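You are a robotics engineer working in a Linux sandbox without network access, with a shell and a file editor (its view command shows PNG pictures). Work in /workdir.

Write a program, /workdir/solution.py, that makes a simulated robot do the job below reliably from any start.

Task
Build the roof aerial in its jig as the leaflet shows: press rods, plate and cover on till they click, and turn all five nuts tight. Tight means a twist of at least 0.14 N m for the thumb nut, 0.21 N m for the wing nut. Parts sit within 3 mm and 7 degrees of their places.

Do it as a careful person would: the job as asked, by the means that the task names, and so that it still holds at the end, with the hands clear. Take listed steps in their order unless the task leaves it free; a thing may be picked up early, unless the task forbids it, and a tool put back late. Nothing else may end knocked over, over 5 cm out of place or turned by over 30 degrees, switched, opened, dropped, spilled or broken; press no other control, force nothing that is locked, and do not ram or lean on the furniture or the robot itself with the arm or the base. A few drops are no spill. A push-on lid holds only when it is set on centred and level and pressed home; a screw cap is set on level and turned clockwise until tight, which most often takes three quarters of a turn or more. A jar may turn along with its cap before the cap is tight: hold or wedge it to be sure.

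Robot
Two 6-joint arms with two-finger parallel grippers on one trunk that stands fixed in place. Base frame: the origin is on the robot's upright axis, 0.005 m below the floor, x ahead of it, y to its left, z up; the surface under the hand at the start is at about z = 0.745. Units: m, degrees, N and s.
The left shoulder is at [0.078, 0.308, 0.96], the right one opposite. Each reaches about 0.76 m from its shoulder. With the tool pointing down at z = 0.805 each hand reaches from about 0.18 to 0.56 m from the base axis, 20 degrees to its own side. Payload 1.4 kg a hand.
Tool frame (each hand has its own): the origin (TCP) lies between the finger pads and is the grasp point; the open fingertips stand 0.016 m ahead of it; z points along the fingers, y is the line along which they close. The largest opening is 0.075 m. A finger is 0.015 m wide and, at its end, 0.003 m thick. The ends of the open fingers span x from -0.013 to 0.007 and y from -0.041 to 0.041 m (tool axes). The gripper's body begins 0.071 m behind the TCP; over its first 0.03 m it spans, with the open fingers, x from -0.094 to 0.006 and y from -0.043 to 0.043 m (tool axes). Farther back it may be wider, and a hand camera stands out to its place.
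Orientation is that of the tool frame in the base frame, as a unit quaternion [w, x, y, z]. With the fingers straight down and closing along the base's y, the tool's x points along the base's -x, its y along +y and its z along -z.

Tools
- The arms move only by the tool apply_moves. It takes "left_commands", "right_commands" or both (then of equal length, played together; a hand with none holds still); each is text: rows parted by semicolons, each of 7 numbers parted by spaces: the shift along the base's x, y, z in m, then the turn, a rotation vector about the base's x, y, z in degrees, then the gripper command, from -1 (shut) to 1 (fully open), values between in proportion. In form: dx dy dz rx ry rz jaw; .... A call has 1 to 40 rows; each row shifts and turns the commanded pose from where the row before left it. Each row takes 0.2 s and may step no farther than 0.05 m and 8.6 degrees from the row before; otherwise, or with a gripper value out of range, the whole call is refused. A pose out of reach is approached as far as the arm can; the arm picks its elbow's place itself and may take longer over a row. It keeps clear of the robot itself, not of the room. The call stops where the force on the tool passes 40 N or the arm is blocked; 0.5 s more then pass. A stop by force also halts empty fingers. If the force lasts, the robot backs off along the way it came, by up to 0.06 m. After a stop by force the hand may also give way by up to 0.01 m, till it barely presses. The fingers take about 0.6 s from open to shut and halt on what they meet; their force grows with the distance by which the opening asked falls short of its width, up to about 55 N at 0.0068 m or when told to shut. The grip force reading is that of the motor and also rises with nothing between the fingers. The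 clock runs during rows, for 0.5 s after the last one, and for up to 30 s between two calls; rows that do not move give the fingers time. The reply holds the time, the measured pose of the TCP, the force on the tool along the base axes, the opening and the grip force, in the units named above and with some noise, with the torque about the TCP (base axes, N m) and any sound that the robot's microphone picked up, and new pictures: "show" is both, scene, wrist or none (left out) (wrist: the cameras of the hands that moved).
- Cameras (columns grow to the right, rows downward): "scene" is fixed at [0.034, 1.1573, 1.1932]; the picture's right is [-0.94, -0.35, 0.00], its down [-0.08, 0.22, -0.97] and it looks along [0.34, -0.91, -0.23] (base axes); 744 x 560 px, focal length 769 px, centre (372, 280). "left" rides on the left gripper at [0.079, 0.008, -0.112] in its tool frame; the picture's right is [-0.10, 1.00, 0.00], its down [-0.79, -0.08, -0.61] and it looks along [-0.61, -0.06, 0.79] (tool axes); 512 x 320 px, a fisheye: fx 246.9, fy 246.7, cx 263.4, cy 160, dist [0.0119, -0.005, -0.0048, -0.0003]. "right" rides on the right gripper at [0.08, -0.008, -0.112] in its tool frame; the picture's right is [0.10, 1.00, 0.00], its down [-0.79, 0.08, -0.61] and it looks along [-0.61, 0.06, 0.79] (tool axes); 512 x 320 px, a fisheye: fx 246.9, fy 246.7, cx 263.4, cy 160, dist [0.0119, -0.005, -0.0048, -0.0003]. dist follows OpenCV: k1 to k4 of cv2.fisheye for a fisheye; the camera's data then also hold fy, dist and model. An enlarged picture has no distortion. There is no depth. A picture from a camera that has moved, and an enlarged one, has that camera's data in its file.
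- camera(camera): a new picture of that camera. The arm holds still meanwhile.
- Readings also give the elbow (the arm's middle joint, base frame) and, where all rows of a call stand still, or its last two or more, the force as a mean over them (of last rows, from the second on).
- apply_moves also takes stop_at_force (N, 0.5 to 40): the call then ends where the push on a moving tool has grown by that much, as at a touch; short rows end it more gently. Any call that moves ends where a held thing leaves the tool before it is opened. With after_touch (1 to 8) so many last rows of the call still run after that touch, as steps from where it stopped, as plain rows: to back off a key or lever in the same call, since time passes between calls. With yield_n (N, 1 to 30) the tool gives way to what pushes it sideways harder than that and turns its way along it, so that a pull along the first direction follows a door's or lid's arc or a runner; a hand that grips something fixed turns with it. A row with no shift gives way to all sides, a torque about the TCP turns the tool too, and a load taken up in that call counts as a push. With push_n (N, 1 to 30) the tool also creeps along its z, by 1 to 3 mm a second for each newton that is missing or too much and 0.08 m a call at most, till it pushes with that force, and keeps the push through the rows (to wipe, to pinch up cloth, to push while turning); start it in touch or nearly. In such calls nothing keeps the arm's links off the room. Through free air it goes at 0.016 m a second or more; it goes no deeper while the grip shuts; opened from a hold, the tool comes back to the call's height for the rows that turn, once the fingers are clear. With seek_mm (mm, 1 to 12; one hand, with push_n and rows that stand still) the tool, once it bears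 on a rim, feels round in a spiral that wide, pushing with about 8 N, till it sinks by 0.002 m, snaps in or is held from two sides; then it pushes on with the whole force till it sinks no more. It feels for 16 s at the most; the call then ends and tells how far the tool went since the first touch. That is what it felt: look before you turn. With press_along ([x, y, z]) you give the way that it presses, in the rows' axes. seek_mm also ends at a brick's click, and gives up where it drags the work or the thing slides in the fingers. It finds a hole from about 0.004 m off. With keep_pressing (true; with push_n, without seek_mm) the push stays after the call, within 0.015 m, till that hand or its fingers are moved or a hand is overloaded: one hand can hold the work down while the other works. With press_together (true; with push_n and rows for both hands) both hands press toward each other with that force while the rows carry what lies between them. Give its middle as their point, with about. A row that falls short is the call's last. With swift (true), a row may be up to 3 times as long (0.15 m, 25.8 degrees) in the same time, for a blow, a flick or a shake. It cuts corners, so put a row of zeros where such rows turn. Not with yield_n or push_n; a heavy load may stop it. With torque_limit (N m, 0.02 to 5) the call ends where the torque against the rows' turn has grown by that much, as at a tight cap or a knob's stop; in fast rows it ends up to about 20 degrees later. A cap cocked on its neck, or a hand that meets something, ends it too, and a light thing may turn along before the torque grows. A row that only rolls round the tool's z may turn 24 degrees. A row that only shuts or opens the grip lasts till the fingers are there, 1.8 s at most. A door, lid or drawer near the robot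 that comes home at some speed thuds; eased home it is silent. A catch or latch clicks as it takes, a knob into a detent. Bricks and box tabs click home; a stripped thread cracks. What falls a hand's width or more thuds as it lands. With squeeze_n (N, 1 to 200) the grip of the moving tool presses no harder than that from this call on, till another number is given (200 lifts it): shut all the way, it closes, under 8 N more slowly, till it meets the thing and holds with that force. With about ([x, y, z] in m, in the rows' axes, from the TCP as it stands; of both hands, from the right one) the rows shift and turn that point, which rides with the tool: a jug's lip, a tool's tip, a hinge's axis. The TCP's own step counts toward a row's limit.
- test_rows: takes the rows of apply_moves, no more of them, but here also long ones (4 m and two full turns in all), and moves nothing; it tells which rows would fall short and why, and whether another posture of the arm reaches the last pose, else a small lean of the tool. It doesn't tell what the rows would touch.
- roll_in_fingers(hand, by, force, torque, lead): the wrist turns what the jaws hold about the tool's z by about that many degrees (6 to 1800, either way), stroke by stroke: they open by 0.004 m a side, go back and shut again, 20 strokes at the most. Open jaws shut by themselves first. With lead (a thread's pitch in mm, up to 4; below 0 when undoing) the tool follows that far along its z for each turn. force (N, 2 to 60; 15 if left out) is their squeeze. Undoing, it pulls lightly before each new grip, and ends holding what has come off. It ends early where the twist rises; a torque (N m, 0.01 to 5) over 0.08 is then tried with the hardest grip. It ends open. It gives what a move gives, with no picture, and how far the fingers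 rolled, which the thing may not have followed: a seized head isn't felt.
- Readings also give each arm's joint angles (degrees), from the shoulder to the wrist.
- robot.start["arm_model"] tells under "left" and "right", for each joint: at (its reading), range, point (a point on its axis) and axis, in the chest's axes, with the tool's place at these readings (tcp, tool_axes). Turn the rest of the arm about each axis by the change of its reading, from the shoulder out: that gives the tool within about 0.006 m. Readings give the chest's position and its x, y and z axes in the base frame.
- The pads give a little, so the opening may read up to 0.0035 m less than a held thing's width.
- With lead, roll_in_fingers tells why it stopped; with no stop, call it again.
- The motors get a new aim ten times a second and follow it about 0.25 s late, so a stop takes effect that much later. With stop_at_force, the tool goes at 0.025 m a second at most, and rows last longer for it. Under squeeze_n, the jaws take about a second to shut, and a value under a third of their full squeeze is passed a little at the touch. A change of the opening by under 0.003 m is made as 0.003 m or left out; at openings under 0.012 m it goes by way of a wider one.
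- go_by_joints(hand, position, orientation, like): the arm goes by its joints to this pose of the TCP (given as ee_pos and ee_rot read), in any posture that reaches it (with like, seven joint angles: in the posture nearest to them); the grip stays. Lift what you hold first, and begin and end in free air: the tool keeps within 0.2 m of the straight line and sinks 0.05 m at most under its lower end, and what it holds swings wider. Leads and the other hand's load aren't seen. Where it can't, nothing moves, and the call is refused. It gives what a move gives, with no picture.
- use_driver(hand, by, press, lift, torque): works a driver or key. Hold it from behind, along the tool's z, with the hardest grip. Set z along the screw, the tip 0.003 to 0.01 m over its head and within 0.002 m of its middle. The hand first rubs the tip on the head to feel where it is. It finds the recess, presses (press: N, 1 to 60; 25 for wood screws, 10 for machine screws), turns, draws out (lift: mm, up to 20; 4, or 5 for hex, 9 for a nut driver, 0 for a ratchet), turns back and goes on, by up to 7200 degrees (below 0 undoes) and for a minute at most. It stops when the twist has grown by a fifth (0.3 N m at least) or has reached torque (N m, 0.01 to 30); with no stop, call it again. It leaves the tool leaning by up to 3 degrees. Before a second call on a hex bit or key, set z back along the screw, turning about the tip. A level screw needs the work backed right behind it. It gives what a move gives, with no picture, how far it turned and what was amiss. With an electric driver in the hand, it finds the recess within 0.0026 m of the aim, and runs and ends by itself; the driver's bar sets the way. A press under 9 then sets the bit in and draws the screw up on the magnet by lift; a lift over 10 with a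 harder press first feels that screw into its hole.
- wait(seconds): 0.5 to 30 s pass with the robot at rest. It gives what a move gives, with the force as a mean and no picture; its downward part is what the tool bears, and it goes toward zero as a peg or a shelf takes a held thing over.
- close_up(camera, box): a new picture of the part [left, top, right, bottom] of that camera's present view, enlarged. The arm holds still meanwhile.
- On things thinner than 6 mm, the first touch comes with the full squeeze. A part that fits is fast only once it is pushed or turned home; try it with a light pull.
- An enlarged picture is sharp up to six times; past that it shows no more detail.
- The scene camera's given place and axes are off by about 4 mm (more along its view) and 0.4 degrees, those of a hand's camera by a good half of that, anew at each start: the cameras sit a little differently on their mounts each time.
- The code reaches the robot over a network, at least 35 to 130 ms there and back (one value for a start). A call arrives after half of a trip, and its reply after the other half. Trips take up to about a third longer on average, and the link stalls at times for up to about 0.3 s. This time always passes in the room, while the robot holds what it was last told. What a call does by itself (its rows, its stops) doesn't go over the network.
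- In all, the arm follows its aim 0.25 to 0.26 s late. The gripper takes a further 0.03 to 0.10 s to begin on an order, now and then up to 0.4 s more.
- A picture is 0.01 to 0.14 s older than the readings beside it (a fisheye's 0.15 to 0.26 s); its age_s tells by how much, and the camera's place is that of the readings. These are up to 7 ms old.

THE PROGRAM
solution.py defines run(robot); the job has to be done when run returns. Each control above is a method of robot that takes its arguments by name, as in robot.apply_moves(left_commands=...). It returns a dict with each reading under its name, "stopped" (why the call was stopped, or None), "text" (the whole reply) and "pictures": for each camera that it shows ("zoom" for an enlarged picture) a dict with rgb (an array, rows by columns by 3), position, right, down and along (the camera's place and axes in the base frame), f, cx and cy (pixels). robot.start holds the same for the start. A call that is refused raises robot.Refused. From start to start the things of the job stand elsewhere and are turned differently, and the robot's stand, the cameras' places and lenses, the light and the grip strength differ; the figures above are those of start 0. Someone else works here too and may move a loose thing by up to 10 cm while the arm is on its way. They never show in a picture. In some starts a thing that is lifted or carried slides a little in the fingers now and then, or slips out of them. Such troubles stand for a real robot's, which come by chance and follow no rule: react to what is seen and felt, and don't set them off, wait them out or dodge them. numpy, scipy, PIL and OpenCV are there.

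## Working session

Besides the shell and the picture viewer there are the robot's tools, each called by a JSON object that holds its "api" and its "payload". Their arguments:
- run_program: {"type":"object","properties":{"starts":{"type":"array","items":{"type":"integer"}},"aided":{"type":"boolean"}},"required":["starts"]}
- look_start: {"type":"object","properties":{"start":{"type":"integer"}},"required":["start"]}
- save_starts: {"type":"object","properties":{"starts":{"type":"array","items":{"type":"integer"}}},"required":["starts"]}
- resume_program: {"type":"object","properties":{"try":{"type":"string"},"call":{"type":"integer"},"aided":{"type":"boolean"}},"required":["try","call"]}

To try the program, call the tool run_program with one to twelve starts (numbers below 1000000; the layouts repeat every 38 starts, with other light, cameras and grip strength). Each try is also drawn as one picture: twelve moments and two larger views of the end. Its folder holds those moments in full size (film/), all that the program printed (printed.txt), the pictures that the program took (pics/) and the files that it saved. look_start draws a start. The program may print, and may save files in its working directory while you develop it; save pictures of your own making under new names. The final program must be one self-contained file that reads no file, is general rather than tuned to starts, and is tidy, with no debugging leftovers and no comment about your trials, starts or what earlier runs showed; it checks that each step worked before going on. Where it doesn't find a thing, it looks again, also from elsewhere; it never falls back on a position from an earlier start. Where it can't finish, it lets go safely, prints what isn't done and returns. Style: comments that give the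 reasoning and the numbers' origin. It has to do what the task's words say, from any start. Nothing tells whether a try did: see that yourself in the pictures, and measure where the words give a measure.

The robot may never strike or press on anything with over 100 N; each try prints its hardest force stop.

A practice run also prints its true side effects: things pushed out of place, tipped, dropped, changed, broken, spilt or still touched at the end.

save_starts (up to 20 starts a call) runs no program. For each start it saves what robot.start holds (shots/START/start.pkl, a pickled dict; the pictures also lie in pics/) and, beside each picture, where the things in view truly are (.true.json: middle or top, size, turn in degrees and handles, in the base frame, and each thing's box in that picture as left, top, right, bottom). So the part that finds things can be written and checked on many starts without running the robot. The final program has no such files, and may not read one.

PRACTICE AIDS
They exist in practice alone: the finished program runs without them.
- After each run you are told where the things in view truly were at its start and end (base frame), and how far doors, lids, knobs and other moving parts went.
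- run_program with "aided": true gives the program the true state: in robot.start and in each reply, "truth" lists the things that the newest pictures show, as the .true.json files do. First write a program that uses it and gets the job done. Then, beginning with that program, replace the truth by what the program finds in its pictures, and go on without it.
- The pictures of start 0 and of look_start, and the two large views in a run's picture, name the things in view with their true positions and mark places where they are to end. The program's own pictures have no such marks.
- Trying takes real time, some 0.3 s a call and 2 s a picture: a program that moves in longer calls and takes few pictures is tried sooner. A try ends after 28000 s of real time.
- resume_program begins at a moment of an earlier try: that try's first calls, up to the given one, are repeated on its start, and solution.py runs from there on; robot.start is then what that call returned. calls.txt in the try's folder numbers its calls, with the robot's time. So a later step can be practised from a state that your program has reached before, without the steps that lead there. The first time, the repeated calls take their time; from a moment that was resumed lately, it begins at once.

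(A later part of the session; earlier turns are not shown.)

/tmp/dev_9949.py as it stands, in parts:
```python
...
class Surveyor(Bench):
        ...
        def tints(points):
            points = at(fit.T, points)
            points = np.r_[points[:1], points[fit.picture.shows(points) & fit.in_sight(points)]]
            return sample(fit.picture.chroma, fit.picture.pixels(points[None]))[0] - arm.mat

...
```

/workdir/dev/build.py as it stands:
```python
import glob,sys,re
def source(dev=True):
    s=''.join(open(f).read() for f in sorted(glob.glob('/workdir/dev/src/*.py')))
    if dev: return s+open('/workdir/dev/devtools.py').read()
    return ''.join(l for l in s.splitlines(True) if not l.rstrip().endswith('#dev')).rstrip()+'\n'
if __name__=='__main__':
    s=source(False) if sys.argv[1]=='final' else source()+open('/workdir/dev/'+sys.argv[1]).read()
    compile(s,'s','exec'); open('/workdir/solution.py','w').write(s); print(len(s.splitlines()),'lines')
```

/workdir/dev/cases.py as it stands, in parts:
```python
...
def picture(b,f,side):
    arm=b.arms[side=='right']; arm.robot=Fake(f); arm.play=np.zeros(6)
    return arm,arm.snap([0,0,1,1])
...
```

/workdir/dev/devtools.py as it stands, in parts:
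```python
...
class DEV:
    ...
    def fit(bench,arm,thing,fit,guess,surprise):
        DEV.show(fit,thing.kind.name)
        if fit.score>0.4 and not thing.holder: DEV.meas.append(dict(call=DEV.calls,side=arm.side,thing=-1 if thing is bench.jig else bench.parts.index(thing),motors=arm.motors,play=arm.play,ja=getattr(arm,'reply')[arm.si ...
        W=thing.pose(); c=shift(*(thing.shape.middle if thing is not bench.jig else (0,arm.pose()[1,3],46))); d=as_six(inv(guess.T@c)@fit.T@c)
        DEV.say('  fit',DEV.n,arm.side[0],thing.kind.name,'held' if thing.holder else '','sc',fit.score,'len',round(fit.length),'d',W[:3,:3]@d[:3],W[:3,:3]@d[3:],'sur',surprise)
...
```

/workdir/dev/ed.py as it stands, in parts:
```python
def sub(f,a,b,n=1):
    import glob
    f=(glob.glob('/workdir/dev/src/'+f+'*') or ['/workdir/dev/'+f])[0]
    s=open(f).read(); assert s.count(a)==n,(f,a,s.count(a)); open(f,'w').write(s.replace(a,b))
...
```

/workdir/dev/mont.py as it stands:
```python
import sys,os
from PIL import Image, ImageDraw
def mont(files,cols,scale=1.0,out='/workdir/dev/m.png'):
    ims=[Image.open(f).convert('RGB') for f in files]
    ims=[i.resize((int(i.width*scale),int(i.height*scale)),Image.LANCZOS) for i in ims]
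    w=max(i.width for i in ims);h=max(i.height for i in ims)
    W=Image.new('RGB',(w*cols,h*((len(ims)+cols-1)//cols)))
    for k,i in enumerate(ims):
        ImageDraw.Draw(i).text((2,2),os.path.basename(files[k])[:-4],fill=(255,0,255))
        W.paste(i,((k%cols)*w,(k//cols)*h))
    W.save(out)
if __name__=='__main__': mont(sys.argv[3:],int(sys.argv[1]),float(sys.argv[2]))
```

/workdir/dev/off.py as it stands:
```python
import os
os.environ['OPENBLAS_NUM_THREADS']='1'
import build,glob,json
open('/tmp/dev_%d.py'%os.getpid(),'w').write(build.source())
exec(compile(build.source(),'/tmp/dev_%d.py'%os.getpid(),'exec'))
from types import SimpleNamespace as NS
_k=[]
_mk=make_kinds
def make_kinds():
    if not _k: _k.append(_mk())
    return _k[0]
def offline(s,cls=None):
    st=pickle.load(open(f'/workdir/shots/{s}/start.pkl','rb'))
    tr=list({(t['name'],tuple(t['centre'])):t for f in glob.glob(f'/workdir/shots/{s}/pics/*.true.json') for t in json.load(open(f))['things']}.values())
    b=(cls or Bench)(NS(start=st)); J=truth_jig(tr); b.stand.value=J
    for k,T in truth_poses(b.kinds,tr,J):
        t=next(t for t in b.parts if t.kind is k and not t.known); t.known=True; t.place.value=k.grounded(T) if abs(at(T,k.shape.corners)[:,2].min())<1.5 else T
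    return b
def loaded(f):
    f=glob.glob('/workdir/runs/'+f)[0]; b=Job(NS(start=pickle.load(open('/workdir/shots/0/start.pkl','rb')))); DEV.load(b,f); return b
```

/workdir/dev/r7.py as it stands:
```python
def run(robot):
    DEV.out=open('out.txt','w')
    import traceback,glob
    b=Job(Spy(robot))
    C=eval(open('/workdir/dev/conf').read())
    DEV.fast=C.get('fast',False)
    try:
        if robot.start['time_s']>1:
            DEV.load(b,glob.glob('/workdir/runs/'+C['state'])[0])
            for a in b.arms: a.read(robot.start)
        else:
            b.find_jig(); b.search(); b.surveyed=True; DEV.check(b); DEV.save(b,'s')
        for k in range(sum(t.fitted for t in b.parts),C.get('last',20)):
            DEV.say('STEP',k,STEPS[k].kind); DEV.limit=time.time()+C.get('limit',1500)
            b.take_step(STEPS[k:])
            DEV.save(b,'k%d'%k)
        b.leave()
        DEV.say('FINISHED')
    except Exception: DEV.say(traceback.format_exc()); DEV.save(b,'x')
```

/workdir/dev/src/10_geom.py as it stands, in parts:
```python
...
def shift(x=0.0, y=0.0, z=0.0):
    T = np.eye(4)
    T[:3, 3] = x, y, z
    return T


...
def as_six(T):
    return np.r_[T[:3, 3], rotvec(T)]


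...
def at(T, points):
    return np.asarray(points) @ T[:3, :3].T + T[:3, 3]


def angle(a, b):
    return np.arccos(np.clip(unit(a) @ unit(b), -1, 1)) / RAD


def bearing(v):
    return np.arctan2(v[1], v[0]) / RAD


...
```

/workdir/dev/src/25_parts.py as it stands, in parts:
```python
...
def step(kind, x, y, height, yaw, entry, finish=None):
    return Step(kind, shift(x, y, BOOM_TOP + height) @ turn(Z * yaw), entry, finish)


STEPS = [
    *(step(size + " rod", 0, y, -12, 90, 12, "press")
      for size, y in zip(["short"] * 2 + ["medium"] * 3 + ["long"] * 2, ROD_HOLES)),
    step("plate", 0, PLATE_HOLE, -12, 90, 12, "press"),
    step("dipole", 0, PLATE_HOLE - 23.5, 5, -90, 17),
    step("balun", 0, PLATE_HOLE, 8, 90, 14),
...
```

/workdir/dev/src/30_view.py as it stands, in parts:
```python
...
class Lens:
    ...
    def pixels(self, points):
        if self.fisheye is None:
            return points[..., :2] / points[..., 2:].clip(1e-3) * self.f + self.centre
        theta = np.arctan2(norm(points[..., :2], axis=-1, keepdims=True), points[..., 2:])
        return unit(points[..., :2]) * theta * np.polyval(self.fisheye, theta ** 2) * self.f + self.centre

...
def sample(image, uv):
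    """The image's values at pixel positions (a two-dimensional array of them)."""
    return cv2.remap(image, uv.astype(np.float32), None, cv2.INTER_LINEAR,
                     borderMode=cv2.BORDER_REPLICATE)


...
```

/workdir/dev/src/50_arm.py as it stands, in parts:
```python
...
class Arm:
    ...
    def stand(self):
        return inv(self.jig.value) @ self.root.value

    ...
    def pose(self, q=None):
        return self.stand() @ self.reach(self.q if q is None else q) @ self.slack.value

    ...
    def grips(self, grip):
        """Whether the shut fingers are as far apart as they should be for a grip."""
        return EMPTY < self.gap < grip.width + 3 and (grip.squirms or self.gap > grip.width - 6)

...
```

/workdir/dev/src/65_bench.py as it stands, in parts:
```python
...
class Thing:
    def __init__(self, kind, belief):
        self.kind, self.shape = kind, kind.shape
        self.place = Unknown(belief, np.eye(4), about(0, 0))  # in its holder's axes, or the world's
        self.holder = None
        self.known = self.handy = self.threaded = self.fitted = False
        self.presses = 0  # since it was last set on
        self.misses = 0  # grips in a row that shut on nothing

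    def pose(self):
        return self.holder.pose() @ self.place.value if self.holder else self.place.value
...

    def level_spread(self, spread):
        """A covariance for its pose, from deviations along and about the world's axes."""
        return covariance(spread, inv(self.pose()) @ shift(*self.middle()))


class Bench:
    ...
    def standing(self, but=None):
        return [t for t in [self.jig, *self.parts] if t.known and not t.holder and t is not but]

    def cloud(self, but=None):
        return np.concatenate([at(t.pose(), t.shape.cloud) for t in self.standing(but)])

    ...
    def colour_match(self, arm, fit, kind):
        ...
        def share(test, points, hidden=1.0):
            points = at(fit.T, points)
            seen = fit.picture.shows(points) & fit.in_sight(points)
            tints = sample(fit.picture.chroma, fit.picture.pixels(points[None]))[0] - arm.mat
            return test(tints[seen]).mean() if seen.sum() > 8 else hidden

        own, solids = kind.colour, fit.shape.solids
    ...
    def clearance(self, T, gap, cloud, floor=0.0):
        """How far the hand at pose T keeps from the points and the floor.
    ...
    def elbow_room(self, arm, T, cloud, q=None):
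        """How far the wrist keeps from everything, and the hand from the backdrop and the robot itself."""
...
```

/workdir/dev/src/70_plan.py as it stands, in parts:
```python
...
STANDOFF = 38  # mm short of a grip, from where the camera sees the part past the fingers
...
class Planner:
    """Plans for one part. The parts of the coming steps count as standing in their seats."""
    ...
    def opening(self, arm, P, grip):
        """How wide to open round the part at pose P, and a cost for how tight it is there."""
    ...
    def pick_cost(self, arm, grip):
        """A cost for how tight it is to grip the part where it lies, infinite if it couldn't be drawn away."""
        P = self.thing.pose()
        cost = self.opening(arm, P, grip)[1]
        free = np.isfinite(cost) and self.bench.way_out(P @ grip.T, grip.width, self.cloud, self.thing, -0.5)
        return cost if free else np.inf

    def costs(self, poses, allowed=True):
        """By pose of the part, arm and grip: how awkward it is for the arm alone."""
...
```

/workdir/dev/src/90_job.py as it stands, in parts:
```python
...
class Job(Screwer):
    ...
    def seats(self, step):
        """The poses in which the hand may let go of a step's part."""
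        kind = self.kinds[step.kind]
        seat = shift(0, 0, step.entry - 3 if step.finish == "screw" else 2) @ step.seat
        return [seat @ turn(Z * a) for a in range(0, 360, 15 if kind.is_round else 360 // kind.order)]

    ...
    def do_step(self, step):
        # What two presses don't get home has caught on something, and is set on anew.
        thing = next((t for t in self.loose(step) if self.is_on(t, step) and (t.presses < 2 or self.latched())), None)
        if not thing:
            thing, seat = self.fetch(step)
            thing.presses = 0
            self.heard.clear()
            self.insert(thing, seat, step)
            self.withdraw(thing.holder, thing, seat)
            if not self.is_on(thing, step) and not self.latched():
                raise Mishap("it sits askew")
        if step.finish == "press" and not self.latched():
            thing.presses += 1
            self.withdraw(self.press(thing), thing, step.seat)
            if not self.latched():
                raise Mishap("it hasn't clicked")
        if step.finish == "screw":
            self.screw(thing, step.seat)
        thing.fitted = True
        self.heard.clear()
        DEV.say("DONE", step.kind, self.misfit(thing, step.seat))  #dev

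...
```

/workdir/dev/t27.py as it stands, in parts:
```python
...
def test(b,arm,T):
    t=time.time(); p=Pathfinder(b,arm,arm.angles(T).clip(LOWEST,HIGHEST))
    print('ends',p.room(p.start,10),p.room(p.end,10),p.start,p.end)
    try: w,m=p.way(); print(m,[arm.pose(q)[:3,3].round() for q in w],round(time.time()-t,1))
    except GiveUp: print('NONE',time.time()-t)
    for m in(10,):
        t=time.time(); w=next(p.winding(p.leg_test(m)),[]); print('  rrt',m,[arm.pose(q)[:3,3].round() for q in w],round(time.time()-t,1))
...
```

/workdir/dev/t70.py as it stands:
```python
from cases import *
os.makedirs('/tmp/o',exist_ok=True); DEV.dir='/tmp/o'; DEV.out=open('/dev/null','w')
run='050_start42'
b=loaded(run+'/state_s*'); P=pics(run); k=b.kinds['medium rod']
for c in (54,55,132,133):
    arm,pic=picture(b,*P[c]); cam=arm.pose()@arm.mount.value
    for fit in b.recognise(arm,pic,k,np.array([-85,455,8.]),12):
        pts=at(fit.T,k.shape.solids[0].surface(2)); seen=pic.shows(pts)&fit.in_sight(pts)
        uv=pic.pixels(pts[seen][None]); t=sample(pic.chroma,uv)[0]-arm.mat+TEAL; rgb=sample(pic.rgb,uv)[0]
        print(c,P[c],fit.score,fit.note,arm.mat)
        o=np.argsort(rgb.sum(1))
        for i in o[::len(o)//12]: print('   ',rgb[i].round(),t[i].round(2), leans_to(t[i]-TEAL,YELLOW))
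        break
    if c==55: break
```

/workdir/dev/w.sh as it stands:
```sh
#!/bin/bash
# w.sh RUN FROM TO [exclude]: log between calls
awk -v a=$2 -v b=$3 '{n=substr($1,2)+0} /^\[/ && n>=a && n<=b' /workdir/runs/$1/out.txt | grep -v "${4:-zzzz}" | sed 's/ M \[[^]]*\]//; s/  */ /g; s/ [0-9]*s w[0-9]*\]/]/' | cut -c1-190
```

```bash
cd /workdir/dev; cat ed.py | head -30; cat > e.py <<'E'
from ed import *
sub('65', '''            tints = sample(fit.picture.chroma, fit.picture.pixels(points[None]))[0] - arm.mat
            return test(tints[seen]).mean() if seen.sum() > 8 else hidden
''', '''            chroma, rgb = (sample(image, fit.picture.pixels(points[None]))[0, seen]
                           for image in (fit.picture.chroma, fit.picture.rgb))
            # Where glare has washed all colour out, it gets half the benefit of the doubt.
            washed = hidden / 2 * (rgb.min(1) > 195)
            return np.maximum(test(chroma - arm.mat), washed).mean() if seen.sum() > 8 else hidden
''')
E
python e.py; python build.py r7.py >/dev/null; python t70.py | grep png; ./w.sh 050_start40 760 830 swing | head -90
```

```text
def sub(f,a,b,n=1):
    import glob
    f=(glob.glob('/workdir/dev/src/'+f+'*') or ['/workdir/dev/'+f])[0]
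    s=open(f).read(); assert s.count(a)==n,(f,a,s.count(a)); open(f,'w').write(s.replace(a,b))
def between(f,a,b,new):
    import glob
    f=(glob.glob('/workdir/dev/src/'+f+'*') or ['/workdir/dev/'+f])[0]
    s=open(f).read(); assert s.count(a)==1,(f,a,s.count(a)); i=s.index(a); j=s.index(b,i+1) if b else len(s); open(f,'w').write(s[:i]+new+s[j:])
54 ('/workdir/runs/050_start42/pics/066_zoom.png', 'left') 0.7041854858934021 (66, 78) [ 0.4 -0. ]
55 ('/workdir/runs/050_start42/pics/067_zoom.png', 'left') 0.7003603200611985 (66, 81) [ 0.4 -0. ]
[761] fit 357 r jig sc 0.6 len 35 d [ 1.1 -0.1 0.1] [-0. -0. 0.] sur 1.88
[761] fit 358 r reflector held sc 0.71 len 410 d [ 0. 4.4 -1.9] [-5.9 0.1 0.6] sur 25.31
[763] fit 359 r jig sc 0.76 len 46 d [-0.3 -0. 0.1] [ 0. 0. -0.] sur 0.72
[763] fit 360 r reflector held sc 0.7 len 411 d [-0.1 0.2 -0. ] [-0. -0. -0.2] sur 0.96
[763] seen [-0.8 -2.6 21. -1. 0.2 -0.2] F [1.6, 1.6, -1.1] gap 26.7
[768] settle 4 [ 0.3 -0.7 -0.3]
[769] sink 14 [-0.6 -0.9 12.4 -0.2 0.2 -0.1] F [1.1, 0.9, -0.4] gap 26.7
[770] sink 1 [-0.1 -1.1 2.2 -0.3 0.2 -0.2] F [1.3, 0.9, 0.7] gap 26.7
[771] lift [0. 0. 3.] [ 0. 0. 41.]
[773] fit 361 r jig sc 0.81 len 239 d [ 0.3 -1.2 -0.1] [-0. -0. -0.] sur 2.35
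[773] fit 362 r reflector sc 0.72 len 480 d [-0.3 -0.1 0.8] [-0.1 -0.5 -0.2] sur 0.41
[773] end [-0. -0.7 3. -0.4 -0.3 -0.4]
[773] DONE reflector [0.4 3. 0.6]
[773] STEP 14 washer
[773] plan washer NONE [ -79.2 -154.6 8.2 -0.1 -0.2 0.1]
[773] aim right [ -79.2 -154.6 10.2] 0.03 [ -0.6 23.7 113.1 37.4 14.5 -56.9] 0.0
[775] fit 363 r jig sc 0.75 len 256 d [ 0.3 -0.5 0.6] [ 0. -0. -0.] sur 1.48
[776] fit 364 r washer sc 0.83 len 141 d [-0.5 0.5 1.4] [ 0.1 0. -0.1] sur 0.93
[776] plan washer NONE [ -79.8 -154.2 9.5 0. -0.2 0.1]
[776] MISHAP no finger reaches it
[776] plan washer NONE [ -79.8 -154.2 9.5 0. -0.2 0.1]
[776] aim right [ -79.8 -154.2 11.5] 0.32 [ 9.6 19.1 114.5 43.8 25.9 72.2] 0.0
[778] fit 365 r jig sc 0.76 len 187 d [ 0.6 -0.3 0.4] [-0. -0. 0.] sur 1.17
[779] fit 366 r washer sc 0.82 len 144 d [-0. 0.5 0.1] [0.2 0. 0.1] sur 0.6
[779] plan washer NONE [ -79.9 -154.1 9.9 0.1 -0.1 0.1]
[779] MISHAP no finger reaches it
[779] plan washer NONE [ -79.9 -154.1 9.9 0.1 -0.1 0.1]
[779] aim right [ -79.9 -154.1 11.9] 0.46 [ -0.2 16.4 123.2 27.3 35.9 33.4] 0.0
[781] fit 367 r jig sc 0.8 len 359 d [ 0.3 -0.7 0.4] [ 0. -0. 0.] sur 1.42
[782] fit 368 r washer sc 0.82 len 142 d [-0.1 -0.2 -0.2] [-0.2 0.1 -0.4] sur 0.68
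[782] plan washer NONE [ -79.9 -154.1 9.7 -0. -0.1 -0.1]
[782] MISHAP no finger reaches it
[782] plan washer NONE [ -79.9 -154.1 9.7 -0. -0.1 -0.1]
[782] aim right [ -79.9 -154.1 11.7] 0.59 [ 4.5 5. 139.8 5.2 21.2 -2.3] 0.0
[784] fit 369 r jig sc 0.74 len 344 d [-0.9 -0.1 -0.4] [ 0. 0. -0.] sur 1.38
[785] fit 370 r washer sc 0.82 len 142 d [0.2 0.4 0. ] [ 0. 0. -0.1] sur 0.96
[785] plan washer NONE [ -79.9 -154.1 9.8 -0. -0.1 -0.1]
[785] MISHAP no finger reaches it
[785] plan washer NONE [ -79.9 -154.1 9.8 -0. -0.1 -0.1]
[785] aim right [ -79.9 -154.1 11.8] 0.03 [ -0.5 23.4 113.1 37.6 14.5 -56.9] 0.0
[787] fit 371 r jig sc 0.75 len 258 d [-0. -0.6 0.2] [ 0.1 -0. -0. ] sur 1.38
[788] fit 372 r washer sc 0.83 len 141 d [ 0.3 0.2 -0. ] [ 0. -0. 0.1] sur 0.88
[788] plan washer NONE [ -79.8 -154. 9.7 -0. -0.1 -0. ]
[788] MISHAP no finger reaches it
[788] plan washer NONE [ -79.8 -154. 9.7 -0. -0.1 -0. ]
[788] aim right [ -79.8 -154. 11.7] 0.32 [ 9.6 19. 114.5 43.9 26. 72.2] 0.0
[790] fit 373 r jig sc 0.75 len 186 d [ 0. -0.1 0.1] [0. 0. 0.] sur 0.63
[791] fit 374 r washer sc 0.82 len 144 d [ 0.2 0.2 -0. ] [ 0. 0. -0.] sur 0.56
[791] plan washer NONE [ -79.8 -154. 9.7 0. -0.1 -0. ]
[791] MISHAP no finger reaches it
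[791] plan washer NONE [ -79.8 -154. 9.7 0. -0.1 -0. ]
[791] aim right [ -79.8 -154. 11.7] 0.47 [ -0.2 16.5 123.2 27.2 36. 33.4] 0.0
[793] fit 375 r jig sc 0.79 len 359 d [ 0. -0.6 0.2] [ 0.1 0. -0. ] sur 1.12
[794] fit 376 r washer sc 0.82 len 142 d [-0.2 -0.1 -0.1] [-0.1 0. -0.2] sur 0.69
[794] plan washer NONE [ -79.8 -154. 9.6 -0. -0.1 -0.1]
[794] MISHAP no finger reaches it
[794] plan washer NONE [ -79.8 -154. 9.6 -0. -0.1 -0.1]
[794] aim right [ -79.8 -154. 11.6] 0.59 [ 4.5 5. 139.8 5.2 21.2 -2.3] 0.0
[796] fit 377 r jig sc 0.74 len 350 d [-0.6 -0.1 -0.1] [ 0.1 0. -0. ] sur 1.13
[797] fit 378 r washer sc 0.82 len 142 d [-0. 0. 0.] [ 0. -0. -0.1] sur 0.14
[797] plan washer NONE [ -79.8 -154. 9.7 -0. -0.1 -0.1]
[797] MISHAP no finger reaches it
[797] plan washer NONE [ -79.8 -154. 9.7 -0. -0.1 -0.1]
[797] aim right [ -79.8 -154. 11.7] 0.03 [ -0.5 23.4 113.1 37.6 14.6 -56.9] 0.0
[799] fit 379 r jig sc 0.75 len 253 d [ 0.7 -0.3 0.7] [ 0. -0. 0.] sur 1.9
[800] fit 380 r washer sc 0.82 len 141 d [-0.2 0.1 -0.2] [0. 0. 0.1] sur 0.8
[800] plan washer 3.34 right final [ -79.8 -154. 9.6] -> [ 0. -142.1 52. ] up 0 0 w 23.2 tip [0. 0. 0.8] lean 0 0
[802] fit 381 r washer sc 0.83 len 142 d [-0.5 -0.4 -0.1] [0. 0.1 0.1] sur 1.21
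[803] settle 0 [-1. -0.1 1.1]
[804] settle 0 [-0.7 -0.8 0.5]
[805] gap 21.7 23.2 51.1
[805] lift [-5.7 -5.7 3. ] [-5.7 -5.7 41. ]
[808] fit 382 r washer held sc 0.74 len 91 d [ 0.3 -0. 0.8] [ 0.9 -0.1 0. ] sur 0.97
[810] fit 383 r jig sc 0.73 len 59 d [-0.3 -0.1 -0.1] [ 0. -0. -0.1] sur 0.8
[810] fit 384 r reflector sc 0.66 len 379 d [-0.7 -0.9 -2.3] [ 0.1 -0.3 -0.6] sur 3.49
[810] fit 385 r washer held sc 0.72 len 91 d [-0.1 0.2 0.4] [ 0.1 -0.2 -0. ] sur 0.48
[812] fit 386 r jig sc 0.65 len 33 d [ 0.4 -0.3 0.4] [-0. 0. -0.] sur 1.62
[812] fit 387 r reflector sc 0.63 len 336 d [ 0.1 -0.7 -0.2] [-0. -0.3 -0.1] sur 2.69
[812] fit 388 r washer held sc 0.7 len 91 d [ 0. -0.1 0.1] [-0. -0.4 0. ] sur 0.58
[812] seen [ 0.6 -0.7 20.2 -0. -0.3 -0.1] F [-0.5, 0.6, 1.0] gap 21.7
[815] settle 3 [ 0.1 0.1 -0.8]
[816] sink 10 [-1. -0.1 14.6 -0. 0.2 -0. ] F [-0.8, -0.5, 4.5] gap 21.7
[819] fit 389 r jig sc 0.65 len 31 d [ 0. -0.3 0.3] [-0. 0. -0.] sur 0.94
[819] fit 390 r reflector sc 0.63 len 338 d [-0.2 -0.7 -0.3] [ 0.1 -0.1 -0.1] sur 2.02
[819] fit 391 r washer held sc 0.7 len 81 d [-0.1 0.1 0.3] [ 0. -0.2 -0. ] sur 0.43
[819] seen [ 1.1 0.4 19.7 0.2 -0.2 -0. ] F [1.5, -0.2, 0.2] gap 21.7
[822] settle 3 [-0.1 0.3 0.7]
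[823] sink 10 [ 0.3 -0.3 14.1 -0.2 -0.1 -0. ] F [-0.6, -0.5, 0.8] gap 21.7
[826] fit 392 r jig sc 0.68 len 33 d [ 0. -0.1 0.2] [-0. 0. -0.] sur 0.56
[826] fit 393 r reflector sc 0.63 len 313 d [-0.1 -0.3 -0.1] [-0. -0.1 -0.1] sur 1.2
```

```bash
cd /workdir/dev; grep -n "washer" ../runs/050_start40/out.txt | grep -v blob | head -12 | sed 's/ M \[[^]]*\]//; s/  */ /g' | cut -c1-220; grep -n "def reflector_shape" -A22 src/25*; grep -n "STEPS" -B12 -A22 src/25* | sed -n 1,60p; ls ../runs/050_start40/state*
```

```text
93:[85 138s w393] part washer (array([ -79.3, -154.5, 10.5]), 'z0 8.5 tilt 0 yaw 90')
480:[460 644s w1095] plan washer 1.82 right final [ -79.4 -154.6 8.3] -> [ 0. -142.1 52. ] up 0 0 w 23.2 tip [ 0.5 -0. -1. ] lean 10 10
855:[773 1106s w1966] STEP 14 washer
856:[773 1106s w1999] plan washer NONE [ -79.2 -154.6 8.2 -0.1 -0.2 0.1]
860:[776 1138s w2017] fit 364 r washer sc 0.83 len 141 d [-0.5 0.5 1.4] [ 0.1 0. -0.1] sur 0.93
861:[776 1138s w2048] plan washer NONE [ -79.8 -154.2 9.5 0. -0.2 0.1]
863:[776 1138s w2087] plan washer NONE [ -79.8 -154.2 9.5 0. -0.2 0.1]
867:[779 1171s w2107] fit 366 r washer sc 0.82 len 144 d [-0. 0.5 0.1] [0.2 0. 0.1] sur 0.6
868:[779 1171s w2139] plan washer NONE [ -79.9 -154.1 9.9 0.1 -0.1 0.1]
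870:[779 1171s w2175] plan washer NONE [ -79.9 -154.1 9.9 0.1 -0.1 0.1]
874:[782 1203s w2194] fit 368 r washer sc 0.82 len 142 d [-0.1 -0.2 -0.2] [-0.2 0.1 -0.4] sur 0.68
875:[782 1203s w2227] plan washer NONE [ -79.9 -154.1 9.7 -0. -0.1 -0.1]
108:def reflector_shape():
109-    solids = [box((-34.3, 35.8), 13.9, (11.5, 15.3)), box((-28.3, -16.3), 8.5, (15.3, 111.5), bevel=0.7)]
110-    solids += [box((-34.3, -4.1), (9.3 * s, 13.9 * s), (0, 11.5), weight=0.3) for s in SIDES]
111-    solids += [tube((-22.4, -135, z), (-22.4, 135, z), 2.5, weight=0.3) for z in (36.4, 70.5, 104.6)]
112-    return Shape(solids, [hole((22.2, 0, 15.3), 3.6)])
113-
114-
115-def washer_shape():
116-    return Shape([tube((0, 0, 0), (0, 0, 4), 11.6)], [hole((0, 0, 4), 3.3)], spacing=1)
117-
118-
119-def wing_nut_shape():
120-    wing = [(5, 0.7), (16.3, 9.3), (16.3, 19), (11, 19), (5, 8.3)]
121-    solids = [Solid([(x * s, y, z) for x, z in wing for y in (-1.5, 1.5)]) for s in SIDES]
122-    return Shape(solids + [tube((0, 0, 0), (0, 0, 9.3), 6.7)],
123-                 [hole((0, 0, 9.3), 3.1, weight=1), hole((0, 0, 0), 3.1, axis=-Z, weight=1)], spacing=1)
124-
125-
126-def mirrored_profile(points):
127-    return [Solid([(x * s, y, z) for x, z in points for y in (-12, 12)]) for s in SIDES]
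128-
129-
130-def saddle_shape():
14-TEAL = np.array([0.48, 0.04])  # its chroma in white light
15-OFF_MAT = 0.25  # half the way from that to grey
16-
17-# The leaflet's steps. seat is the part's place, entry how far above that it first
18-# meets a stud, a rail or the boom, and finish what makes it fast.
19-Step = namedtuple("Step", "kind seat entry finish")
20-
21-
22-def step(kind, x, y, height, yaw, entry, finish=None):
23-    return Step(kind, shift(x, y, BOOM_TOP + height) @ turn(Z * yaw), entry, finish)
24-
25-
26:STEPS = [
27-    *(step(size + " rod", 0, y, -12, 90, 12, "press")
28-      for size, y in zip(["short"] * 2 + ["medium"] * 3 + ["long"] * 2, ROD_HOLES)),
29-    step("plate", 0, PLATE_HOLE, -12, 90, 12, "press"),
30-    step("dipole", 0, PLATE_HOLE - 23.5, 5, -90, 17),
31-    step("balun", 0, PLATE_HOLE, 8, 90, 14),
32-    *(step("thumb nut", x, PLATE_HOLE, 11, 0, 11, "screw") for x in (21, -21)),
33-    step("cover", 0, PLATE_HOLE, 5, 90, 5.4, "press"),
34-    step("reflector", 0, SHORT_STUD + 22.2, -11.5, -90, 19),
35-    step("washer", 0, SHORT_STUD, 4, 0, 15),
36-    step("wing nut", 0, SHORT_STUD, 8, 0, 11, "screw"),
37-    step("saddle", 0, np.mean(LONG_STUDS), 0, 90, 28),
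38-    step("strap", 0, np.mean(LONG_STUDS), 14, 90, 14),
39-    *(step("wing nut", 0, y, 17, 0, 11, "screw") for y in LONG_STUDS),
40-]
41-
42-
43-def stud(x, y, bottom, top, radius):
44-    return [tube((x, y, bottom), (x, y, top - 1), radius, weight=0.5),
45-            tube((x, y, top - 1), (x, y, top), radius, radius - 0.8, weight=0.7)]
46-
47-
48-def jig_shape():
../runs/050_start40/state_k0_133.pkl
../runs/050_start40/state_k10_643.pkl
../runs/050_start40/state_k11_686.pkl
../runs/050_start40/state_k12_752.pkl
../runs/050_start40/state_k13_773.pkl
../runs/050_start40/state_k14_832.pkl
../runs/050_start40/state_k15_871.pkl
../runs/050_start40/state_k16_891.pkl
../runs/050_start40/state_k17_921.pkl
../runs/050_start40/state_k18_957.pkl
../runs/050_start40/state_k19_1070.pkl
../runs/050_start40/state_k1_201.pkl
../runs/050_start40/state_k2_241.pkl
../runs/050_start40/state_k3_297.pkl
../runs/050_start40/state_k4_364.pkl
../runs/050_start40/state_k5_407.pkl
../runs/050_start40/state_k6_460.pkl
../runs/050_start40/state_k7_552.pkl
../runs/050_start40/state_k8_572.pkl
../runs/050_start40/state_k9_598.pkl
../runs/050_start40/state_s_85.pkl
```

```bash
cd /workdir/dev; cat > t71.py <<'E'
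from cases import *
DEV.out=open('/dev/null','w')
b=loaded('050_start40/state_k13*')
t=[t for t in b.parts if t.kind.name=='washer'][0]; step=STEPS[14]
print(as_six(b.stand.value))
for o in b.parts:
    if not o.fitted or o.kind.name=='reflector': print(o.kind.name,o.known,as_six(o.pose()))
p=Planner(b,t,b.seats(step))
c=p.costs([t.pose()]).reshape(2,-1)
P=t.pose()
for s,arm in enumerate(b.arms):
    ok=0
    for k in np.argsort(c[s])[:np.isfinite(c[s]).sum()]:
        g=p.grips[k]; T=P@g.T; back=T@shift(0,0,-STANDOFF)
        o=p.opening(arm,P,g)[1]
        ok+=1
        if ok<14 or np.isfinite(o): print(arm.side,k,'%.2f'%c[s,k],'yaw %.0f lean %.0f'%(bearing(T[:3,0]),angle(T[:3,2],-Z)),o,'spare %.1f shut %.1f back %.1f open %.1f'%(min(b.elbow_room(arm,W,p.cloud) for W in (T,back)),b.clearance(T,g.width,p.cloud),b.clearance(back,g.width+14,p.cloud),b.clearance(T,g.width+6,p.cloud)),p.pick_cost(arm,g),g.fits)
E
python t71.py | head -70
```

```text
[472.  -44.8 759.2  -0.    0.1  -1.9]
reflector True [  -0.  -120.6   37.5   -0.1   -0.5  -90.4]
washer True [ -79.2 -154.6    8.2   -0.1   -0.2    0.1]
wing nut True [-154.4  -76.6    6.7   67.6  -68.8  -71. ]
saddle True [  79.3 -214.2   -0.    -0.1   -0.1   90. ]
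strap True [ 140.9 -214.8    9.2   -0.5   -0.3   90. ]
wing nut True [-134.3 -197.2    0.     0.1    0.  -149.9]
wing nut True [-135.   152.2    0.    -0.    -0.    90. ]
left 195 1.22 yaw 120 lean 30 inf spare 24.5 shut -5.3 back -12.1 open -5.3 inf True
left 194 1.24 yaw 120 lean 40 inf spare 9.2 shut -27.0 back -14.5 open -27.0 inf False
left 338 1.24 yaw 150 lean 40 inf spare 19.9 shut -10.2 back -14.4 open -10.2 inf False
left 50 1.29 yaw 90 lean 40 inf spare 4.1 shut -33.7 back -12.0 open -33.7 inf False
left 339 1.48 yaw 150 lean 30 inf spare 35.4 shut -3.9 back -9.4 open -3.9 inf True
left 49 1.58 yaw 90 lean 50 inf spare 4.1 shut -17.5 back -15.2 open -17.5 inf False
left 193 1.58 yaw 120 lean 50 inf spare 1.5 shut -24.4 back -15.2 open -24.4 inf False
left 337 1.59 yaw 150 lean 50 inf spare 4.7 shut -14.2 back -13.8 open -14.2 inf False
left 267 1.71 yaw 120 lean 30 inf spare 25.4 shut -6.2 back -11.7 open -6.2 inf True
left 266 1.74 yaw 120 lean 40 inf spare 10.4 shut -27.0 back -14.2 open -27.0 inf False
left 410 1.74 yaw 150 lean 40 inf spare 20.7 shut -9.4 back -12.8 open -9.4 inf False
left 481 1.77 yaw -180 lean 50 inf spare -2.1 shut 1.3 back 9.7 open 1.3 inf False
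left 122 1.78 yaw 90 lean 40 inf spare 5.5 shut -33.7 back -12.1 open -33.7 inf False
right 774 0.51 yaw -120 lean 0 inf spare -11.4 shut -18.0 back -12.8 open -18.0 inf True
right 342 0.51 yaw 150 lean 0 inf spare 30.2 shut -5.7 back 8.5 open -5.7 inf True
right 486 0.51 yaw -180 lean 0 0.9135017146152258 spare 10.8 shut 4.1 back 4.5 open 1.8 0.9135017146152258 True
right 630 0.51 yaw -150 lean 0 inf spare -5.8 shut -10.5 back -12.8 open -10.5 inf True
right 18 0.51 yaw -90 lean 0 inf spare -7.2 shut -23.9 back -12.9 open -23.9 inf True
right 198 0.51 yaw 120 lean 0 inf spare 45.8 shut -10.1 back 18.1 open -10.1 inf True
right 162 0.53 yaw -60 lean 0 inf spare -6.7 shut -17.7 back -12.9 open -17.7 inf True
right 199 0.59 yaw 120 lean 10 inf spare 70.2 shut -7.8 back 17.6 open -7.8 inf True
right 17 0.59 yaw -90 lean 10 inf spare 10.0 shut -15.0 back -10.6 open -15.0 inf True
right 773 0.59 yaw -120 lean 10 inf spare 11.6 shut -15.0 back -12.2 open -15.0 inf True
right 19 0.59 yaw -90 lean 10 inf spare -8.5 shut -27.2 back -11.9 open -27.2 inf True
right 629 0.60 yaw -150 lean 10 inf spare 14.9 shut -14.2 back -10.7 open -14.2 inf True
right 485 0.60 yaw -180 lean 10 0.12726423972930295 spare 18.7 shut 4.2 back 5.0 open 4.2 0.12726423972930295 True
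right 484 0.78 yaw -180 lean 20 0.04335523798430707 spare 29.0 shut 5.1 back 9.2 open 5.1 0.04335523798430707 True
right 56 0.79 yaw 90 lean 20 0.012101156352995683 spare 111.4 shut 5.6 back 27.1 open 5.6 0.012101156352995683 True
right 15 0.97 yaw -90 lean 30 0.029555557214769164 spare 62.3 shut 4.3 back 20.1 open 4.3 0.029555557214769164 True
right 57 0.99 yaw 90 lean 30 0.04957261758220041 spare 27.6 shut 5.0 back 18.5 open 5.0 0.04957261758220041 True
right 558 1.01 yaw -180 lean 0 0.8278841602699005 spare 11.9 shut 4.1 back 4.5 open 2.4 0.8278841602699005 True
right 557 1.10 yaw -180 lean 10 0.11172673815755485 spare 20.0 shut 4.2 back 5.1 open 4.2 0.11172673815755485 True
right 483 1.12 yaw -180 lean 30 0.07342733975556813 spare 24.8 shut 4.3 back 9.3 open 4.3 0.07342733975556813 True
right 14 1.26 yaw -90 lean 40 0.04434640388002114 spare 90.5 shut 3.7 back 19.8 open 3.7 0.04434640388002114 False
right 556 1.28 yaw -180 lean 20 0.03668431888247726 spare 30.3 shut 5.4 back 9.2 open 5.4 0.03668431888247726 True
right 128 1.29 yaw 90 lean 20 0.003916953388448438 spare 112.7 shut 7.3 back 28.2 open 7.3 0.003916953388448438 True
right 770 1.44 yaw -120 lean 40 0.04457031674858393 spare 86.1 shut 3.7 back 24.8 open 3.6 0.04457031674858393 False
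right 87 1.47 yaw -90 lean 30 0.010646343390791123 spare 63.8 shut 5.9 back 20.6 open 5.8 0.010646343390791123 True
right 129 1.49 yaw 90 lean 30 0.03212739691583671 spare 29.2 shut 6.6 back 20.3 open 6.6 0.03212739691583671 True
right 843 1.53 yaw -120 lean 30 0.951960118529124 spare 65.9 shut 0.2 back 9.3 open 0.2 0.951960118529124 True
right 13 1.61 yaw -90 lean 50 0.12538276807656284 spare 106.6 shut 2.1 back 19.3 open 2.1 0.12538276807656284 False
right 555 1.62 yaw -180 lean 30 0.06056172366358839 spare 23.9 shut 5.9 back 9.3 open 5.9 0.06056172366358839 True
right 86 1.76 yaw -90 lean 40 0.017675220889390345 spare 92.1 shut 5.0 back 20.0 open 5.0 0.017675220889390345 False
right 842 1.94 yaw -120 lean 40 0.017805706262272302 spare 85.5 shut 5.0 back 26.0 open 5.0 0.017805706262272302 False
right 85 2.11 yaw -90 lean 50 0.05791352207344346 spare 107.5 shut 3.2 back 19.5 open 3.2 0.05791352207344346 False
```

```bash
cd /workdir/runs; for k in "short rod" plate dipole balun cover reflector washer saddle strap; do echo -n "$k: "; grep -h -B1 "DONE $k" 04[5-9]*/out.txt 050*/out.txt | grep " end " | tr -d '[]' | awk '{printf "%s ", $7}' | cut -c1-150; echo; done; cat ../dev/src/40*
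```

```text
short rod: 0.7 1. 1.3 1.6 1.4 0.7 1. 1.3 1.3 1.6 1.7 1.4 1.5 -0.1 0.7 0.8 0.7 1.3 0.7 0.9 0.7 1. 1. 1.1 1.3 0.7 1. 0.3 0.4 

plate: -1.3 -0.4 -0.4 -0.6 -0.5 0.1 -0.7 -0.6 -0.1 -0.7 -0.8 -0.4 -0.9 -0.5 0.3 

dipole: -0.5 1.1 0. -1.1 -1.1 -1.3 -0.6 -0.7 -1.2 -0.7 -2.1 -1.4 -1.2 -1.5 

balun: 0.3 3.7 0.8 0.4 0.4 0.8 0.4 0.6 0.5 0.2 0.4 0.5 0. 0.5 

cover: 0.2 0.6 0.3 0.6 1.9 0.7 0.3 0.4 0.1 0.6 1. 0.2 0.6 1. 

reflector: 1.9 0.1 1.4 1. -0.3 1.3 3. -0.5 0.9 -1.5 0.1 -0.5 1.5 

washer: 0.2 -0.2 0. 0.2 0.1 0.3 -0.3 -0.1 -0.9 1.4 0.6 1.2 2. 

saddle: 0.4 0.9 0.1 0.8 0.3 0.7 0.6 0.4 0. 0.3 -0.3 0.5 0.3 1.1 

strap: 0.5 2. -0.4 0.9 0.6 0.5 1.1 -0. 1.3 1.1 0.4 0.3 0.7 0.9 

# ----------------------------------------------------------------------------
# One Kalman filter holds all that is known only roughly: where the jig and the
# parts are, and by how much each arm and its camera differ from their readings.
# ----------------------------------------------------------------------------

class Estimate:
    """A pose T, and how it is nudged when the filter's unknowns change (J)."""

    __array_ufunc__ = None

    def __init__(self, T, J):
        self.T, self.J = T, J

    def __matmul__(self, other):
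        if isinstance(other, Estimate):
            return Estimate(self.T @ other.T, carry(inv(other.T)) @ self.J + other.J)
        return Estimate(self.T @ other, carry(inv(other)) @ self.J)

    def __rmatmul__(self, other):
        return Estimate(other @ self.T, self.J)

    def inverse(self):
        return Estimate(inv(self.T), -carry(self.T) @ self.J)


class Unknown:
    """A pose or six numbers, with their rows in the filter."""

    def __init__(self, belief, value, spread):
        self.belief = belief
        self.rows = slice(6 * len(belief.unknowns), 6 * len(belief.unknowns) + 6)
        self.J = np.eye(len(belief.P))[self.rows]
        belief.unknowns.append(self)
        self.reset(value, spread)

    def estimate(self):
        return Estimate(self.value, self.J)

    def reset(self, value, spread):
        """Starts afresh from a value, or from an Estimate with all its ties."""
        P = self.belief.P
        self.value, J = (value.T, value.J) if isinstance(value, Estimate) else (value, 0 * self.J)
        P[self.rows] = J @ P
        P[:, self.rows] = P @ J.T
        self.loosen(spread)

    def loosen(self, spread):
        self.belief.P[self.rows, self.rows] += covariance(spread)

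    def fade(self, keep, spread):
        """Lets a small pose forget its past, at a steady overall spread."""
        self.reset(Estimate(nudge(keep * as_six(self.value)), keep * self.J),
                   covariance(spread) * (1 - keep ** 2))


def covariance(spread, axes=None):
    """From six standard deviations, given in the axes of a pose if need be."""
    C = np.diag(np.square(spread, dtype=float)) if np.ndim(spread) == 1 else spread
    return C if axes is None else carry(axes) @ C @ carry(axes).T


def about(mm, degrees):
    return np.repeat([mm, degrees], 3)


class Belief:
    def __init__(self, size):
        self.P = np.zeros((6 * size, 6 * size))
        self.unknowns = []

    def spread(self, estimate):
        return estimate.J @ self.P @ estimate.J.T

    def surprise(self, estimate, measured, noise):
        """By how many standard deviations a measured pose differs."""
        miss = as_six(inv(estimate.T) @ measured)
        return np.sqrt(miss @ np.linalg.solve(self.spread(estimate) + noise, miss))

    def update(self, predict, measured, noise):
        """Takes in a measured pose; in rounds, as the first errors are some degrees."""
        total = np.zeros(len(self.P))
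        for _ in range(3):
            estimate = predict()
            gain = self.P @ estimate.J.T @ np.linalg.inv(self.spread(estimate) + noise)
            step = gain @ (as_six(inv(estimate.T) @ measured) + estimate.J @ total) - total
            total += step
            for u in self.unknowns:
                u.value = u.value @ nudge(step[u.rows]) if u.value.ndim == 2 else u.value + step[u.rows]
        self.P -= gain @ (estimate.J @ self.P)
        self.P[:] = (self.P + self.P.T) / 2
```

```bash
cd /workdir/dev; cat > e.py <<'E'
from ed import *
sub('65', '''        self.misses = 0  # grips in a row that shut on nothing
''', '''        self.misses = 0  # grips in a row that shut on nothing
        self.highest = np.inf  # once it is fitted, its seat tells its height better than pictures do
''')
sub('65', '''    def level_spread(self, spread):''', '''    def points(self):
        return at(self.pose(), self.shape.cloud) - Z * max(self.pose()[2, 3] - self.highest, 0)

    def level_spread(self, spread):''')
sub('65', '''np.concatenate([at(t.pose(), t.shape.cloud) for t in self.standing(but)])''', '''np.concatenate([t.points() for t in self.standing(but)])''')
sub('90', '''        thing.fitted = True
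''', '''        thing.fitted, thing.highest = True, step.seat[2, 3] + 1
''')
E
python e.py; cat off.py | head -60; ./w.sh 050_start48 296 372 swing | head -120
```

```text
import os
os.environ['OPENBLAS_NUM_THREADS']='1'
import build,glob,json
open('/tmp/dev_%d.py'%os.getpid(),'w').write(build.source())
exec(compile(build.source(),'/tmp/dev_%d.py'%os.getpid(),'exec'))
from types import SimpleNamespace as NS
_k=[]
_mk=make_kinds
def make_kinds():
    if not _k: _k.append(_mk())
    return _k[0]
def offline(s,cls=None):
    st=pickle.load(open(f'/workdir/shots/{s}/start.pkl','rb'))
    tr=list({(t['name'],tuple(t['centre'])):t for f in glob.glob(f'/workdir/shots/{s}/pics/*.true.json') for t in json.load(open(f))['things']}.values())
    b=(cls or Bench)(NS(start=st)); J=truth_jig(tr); b.stand.value=J
    for k,T in truth_poses(b.kinds,tr,J):
        t=next(t for t in b.parts if t.kind is k and not t.known); t.known=True; t.place.value=k.grounded(T) if abs(at(T,k.shape.corners)[:,2].min())<1.5 else T
    return b
def loaded(f):
    f=glob.glob('/workdir/runs/'+f)[0]; b=Job(NS(start=pickle.load(open('/workdir/shots/0/start.pkl','rb')))); DEV.load(b,f); return b
[296] fit 139 r thumb nut sc 0.73 len 139 d [-0.5 0.1 0.2] [-0. 0.1 -0.9] sur 0.53
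[296] plan thumb nut 1.09 right final [-135.5 152.1 0. ] -> [-21. -4.1 65. ] up 0 0 w 22.34 tip [0. 0. 8.5] lean 0 0
[296] plan medium rod 4.97 left via [-134.9 519.3 -0.8] -> [ 25. 432. 1.7] up 85 12 w 7.8 tip [ 3.4 -52.2 16.8] lean 41 40
[300] fit 140 l medium rod sc 0.77 len 178 d [ 1. -0.3 -1.5] [ 0.2 -0.4 -0.3] sur 1.39
[301] settle 0 [-0.5 0.4 -0.3]
[305] settle 2 [ 6.1 -2.8 8.3]
[306] gap 0.0 7.8 39.0
[308] MISHAP the fingers missed it
[308] plan medium rod 5.54 left via [-134.5 519.5 -2. ] -> [ 25. 432. 1.7] up 85 12 w 7.93 tip [ 3.8 -52.2 17.3] lean 33 50
[310] fit 141 l medium rod sc 0.77 len 206 d [ 1.5 -4.6 0.4] [ 0.4 0.1 -9.7] sur 3.0
[311] settle 0 [ 0.9 -0.1 0.1]
[315] settle 2 [ 4. -1.9 6.8]
[316] gap 0.0 7.93 38.7
[318] MISHAP the fingers missed it
[318] plan medium rod 5.93 left via [-130.2 516.1 -1.6] -> [ 95. 382. 1.7] up 85 12 w 7.99 tip [ 4.1 -52.2 18. ] lean 26 59
[320] fit 142 l medium rod sc 0.69 len 156 d [-2.7 5.5 -0.5] [ 1. -0. -3.7] sur 3.21
[322] fit 143 l medium rod sc 0.7 len 200 d [ 0.1 -0.4 -0.1] [ 0.8 -0.2 -0.7] sur 2.84
[323] settle 0 [-1.9 1.2 -0.8]
[327] settle 2 [ 0.4 -1. 6.9]
[328] gap 0.0 7.99 38.7
[330] MISHAP the fingers missed it
[330] plan medium rod 6.33 left via [-132.3 521.2 -1.7] -> [ 95. 382. 1.7] up 87 12 w 7.99 tip [ 4.1 -52.2 18. ] lean 27 59
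[332] fit 144 l medium rod sc 0.7 len 171 d [-0.1 -0. -0.1] [ 0.7 -0.2 1.4] sur 2.04
[333] settle 0 [-4.4 0. -1.4]
[337] settle 2 [-0.2 -1.4 6.8]
[338] gap 0.0 7.99 38.6
[340] MISHAP the fingers missed it
[340] plan medium rod 6.88 left via [-132.7 521.1 -1.6] -> [ 95. 382. 1.7] up 88 12 w 7.99 tip [ 4.1 -52.2 18. ] lean 27 59
[342] fit 145 l medium rod sc 0.66 len 179 d [ 0. -1.1 -0.2] [-0.2 -0.1 -8.8] sur 2.36
[343] settle 0 [-2.1 0.4 -1.5]
[347] settle 2 [ 1.3 -2.3 6.4]
[348] gap 0.0 7.99 38.5
[350] MISHAP the fingers missed it
[350] plan medium rod 7.06 left via [-130.6 520.3 -1.8] -> [ 95. 382. 1.7] up 87 12 w 7.99 tip [ 4.1 -52.2 18. ] lean 27 59
[352] fit 146 l medium rod sc 0.53 len 174 d [0.6 0.2 0.1] [ 0. -0.1 -7.8] sur None
[352] blob 147 [-130. 507.] 0 None [('medium rod', 0.39, 188, 89, 0)]
[352] blob 148 [-130. 507.] 1 None [('medium rod', 0.64, 171, 96, 100)]
[352] blob 149 [-130. 507.] 2 None [('medium rod', 0.54, 189, 81, 85)]
[352] fit 150 l medium rod sc 0.53 len 174 d [0.6 0.2 0.1] [ 0. -0.1 -7.8] sur None
[354] fit 151 l medium rod sc 0.78 len 192 d [-0.6 -0.1 -0.3] [-0.1 0.1 -0. ] sur 1.18
[355] settle 0 [-4.1 0.7 -1.7]
[358] settle 2 [-0.5 0.8 -0.9]
[359] gap 6.9 7.99 50.1
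[359] lift [0. 0. 3.] [ 0. 0. 41.]
[361] fit 152 l medium rod held sc 0.69 len 51 d [-1.7 -0.2 2.4] [-0.6 -3.1 -0.6] sur 2.17
[363] fit 153 l medium rod held sc 0.72 len 51 d [-2.1 3.9 2.3] [ 1.2 -2.1 5. ] sur 2.56
[365] settle 0 [-0.4 2.2 0. ]
[365] down [-0.7 2.4 -0.2 -0.1 0.2 0.4] F [-0.3, 0.6, 0.6] gap 6.7
[368] fit 154 l medium rod sc 0.78 len 125 d [0.2 2.5 0.5] [-0. 0. 3.2] sur 1.38
[368] plan medium rod 1.14 left final [ 95.3 384.2 0. ] -> [ 0. 127.6 36. ] up 0 0 w 16.0 tip [ 0. 0. 14.5] lean 0 0
[370] fit 155 l medium rod sc 0.78 len 307 d [ 0.8 -0. 0.1] [-0. -0.2 -0.1] sur 1.11
```

```bash
cd /workdir/dev; ls ../runs/050_start48/f3[0-6]*; python mont.py 3 1 ../runs/050_start48/f300_* ../runs/050_start48/f310_* ../runs/050_start48/f322_* ../runs/050_start48/f332_* ../runs/050_start48/f342_* ../runs/050_start48/f354_*; sed -n 300,312p ../runs/050_start48/calls.txt | cut -c1-250
```

```text
300 458.3 s close_up
301 459.8 s apply_moves
302 461.2 s apply_moves
303 462.4 s apply_moves
304 463.6 s apply_moves
305 464.8 s apply_moves
306 465.8 s apply_moves
307 466.8 s apply_moves
308 468.4 s apply_moves
309 471.8 s apply_moves
310 471.9 s close_up
311 473.5 s apply_moves
312 474.9 s apply_movesls: cannot access '../runs/050_start48/f3[0-6]*': No such file or directory
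Traceback (most recent call last):
  File "/workdir/dev/mont.py", line 12, in <module>
    if __name__=='__main__': mont(sys.argv[3:],int(sys.argv[1]),float(sys.argv[2]))
                             ~~~~^^^^^^^^^^^^^^^^^^^^^^^^^^^^^^^^^^^^^^^^^^^^^^^^^^
  File "/workdir/dev/mont.py", line 4, in mont
    ims=[Image.open(f).convert('RGB') for f in files]
         ~~~~~~~~~~^^^
FileNotFoundError: [Errno 2] No such file or directory: '../runs/050_start48/f300_*'
```

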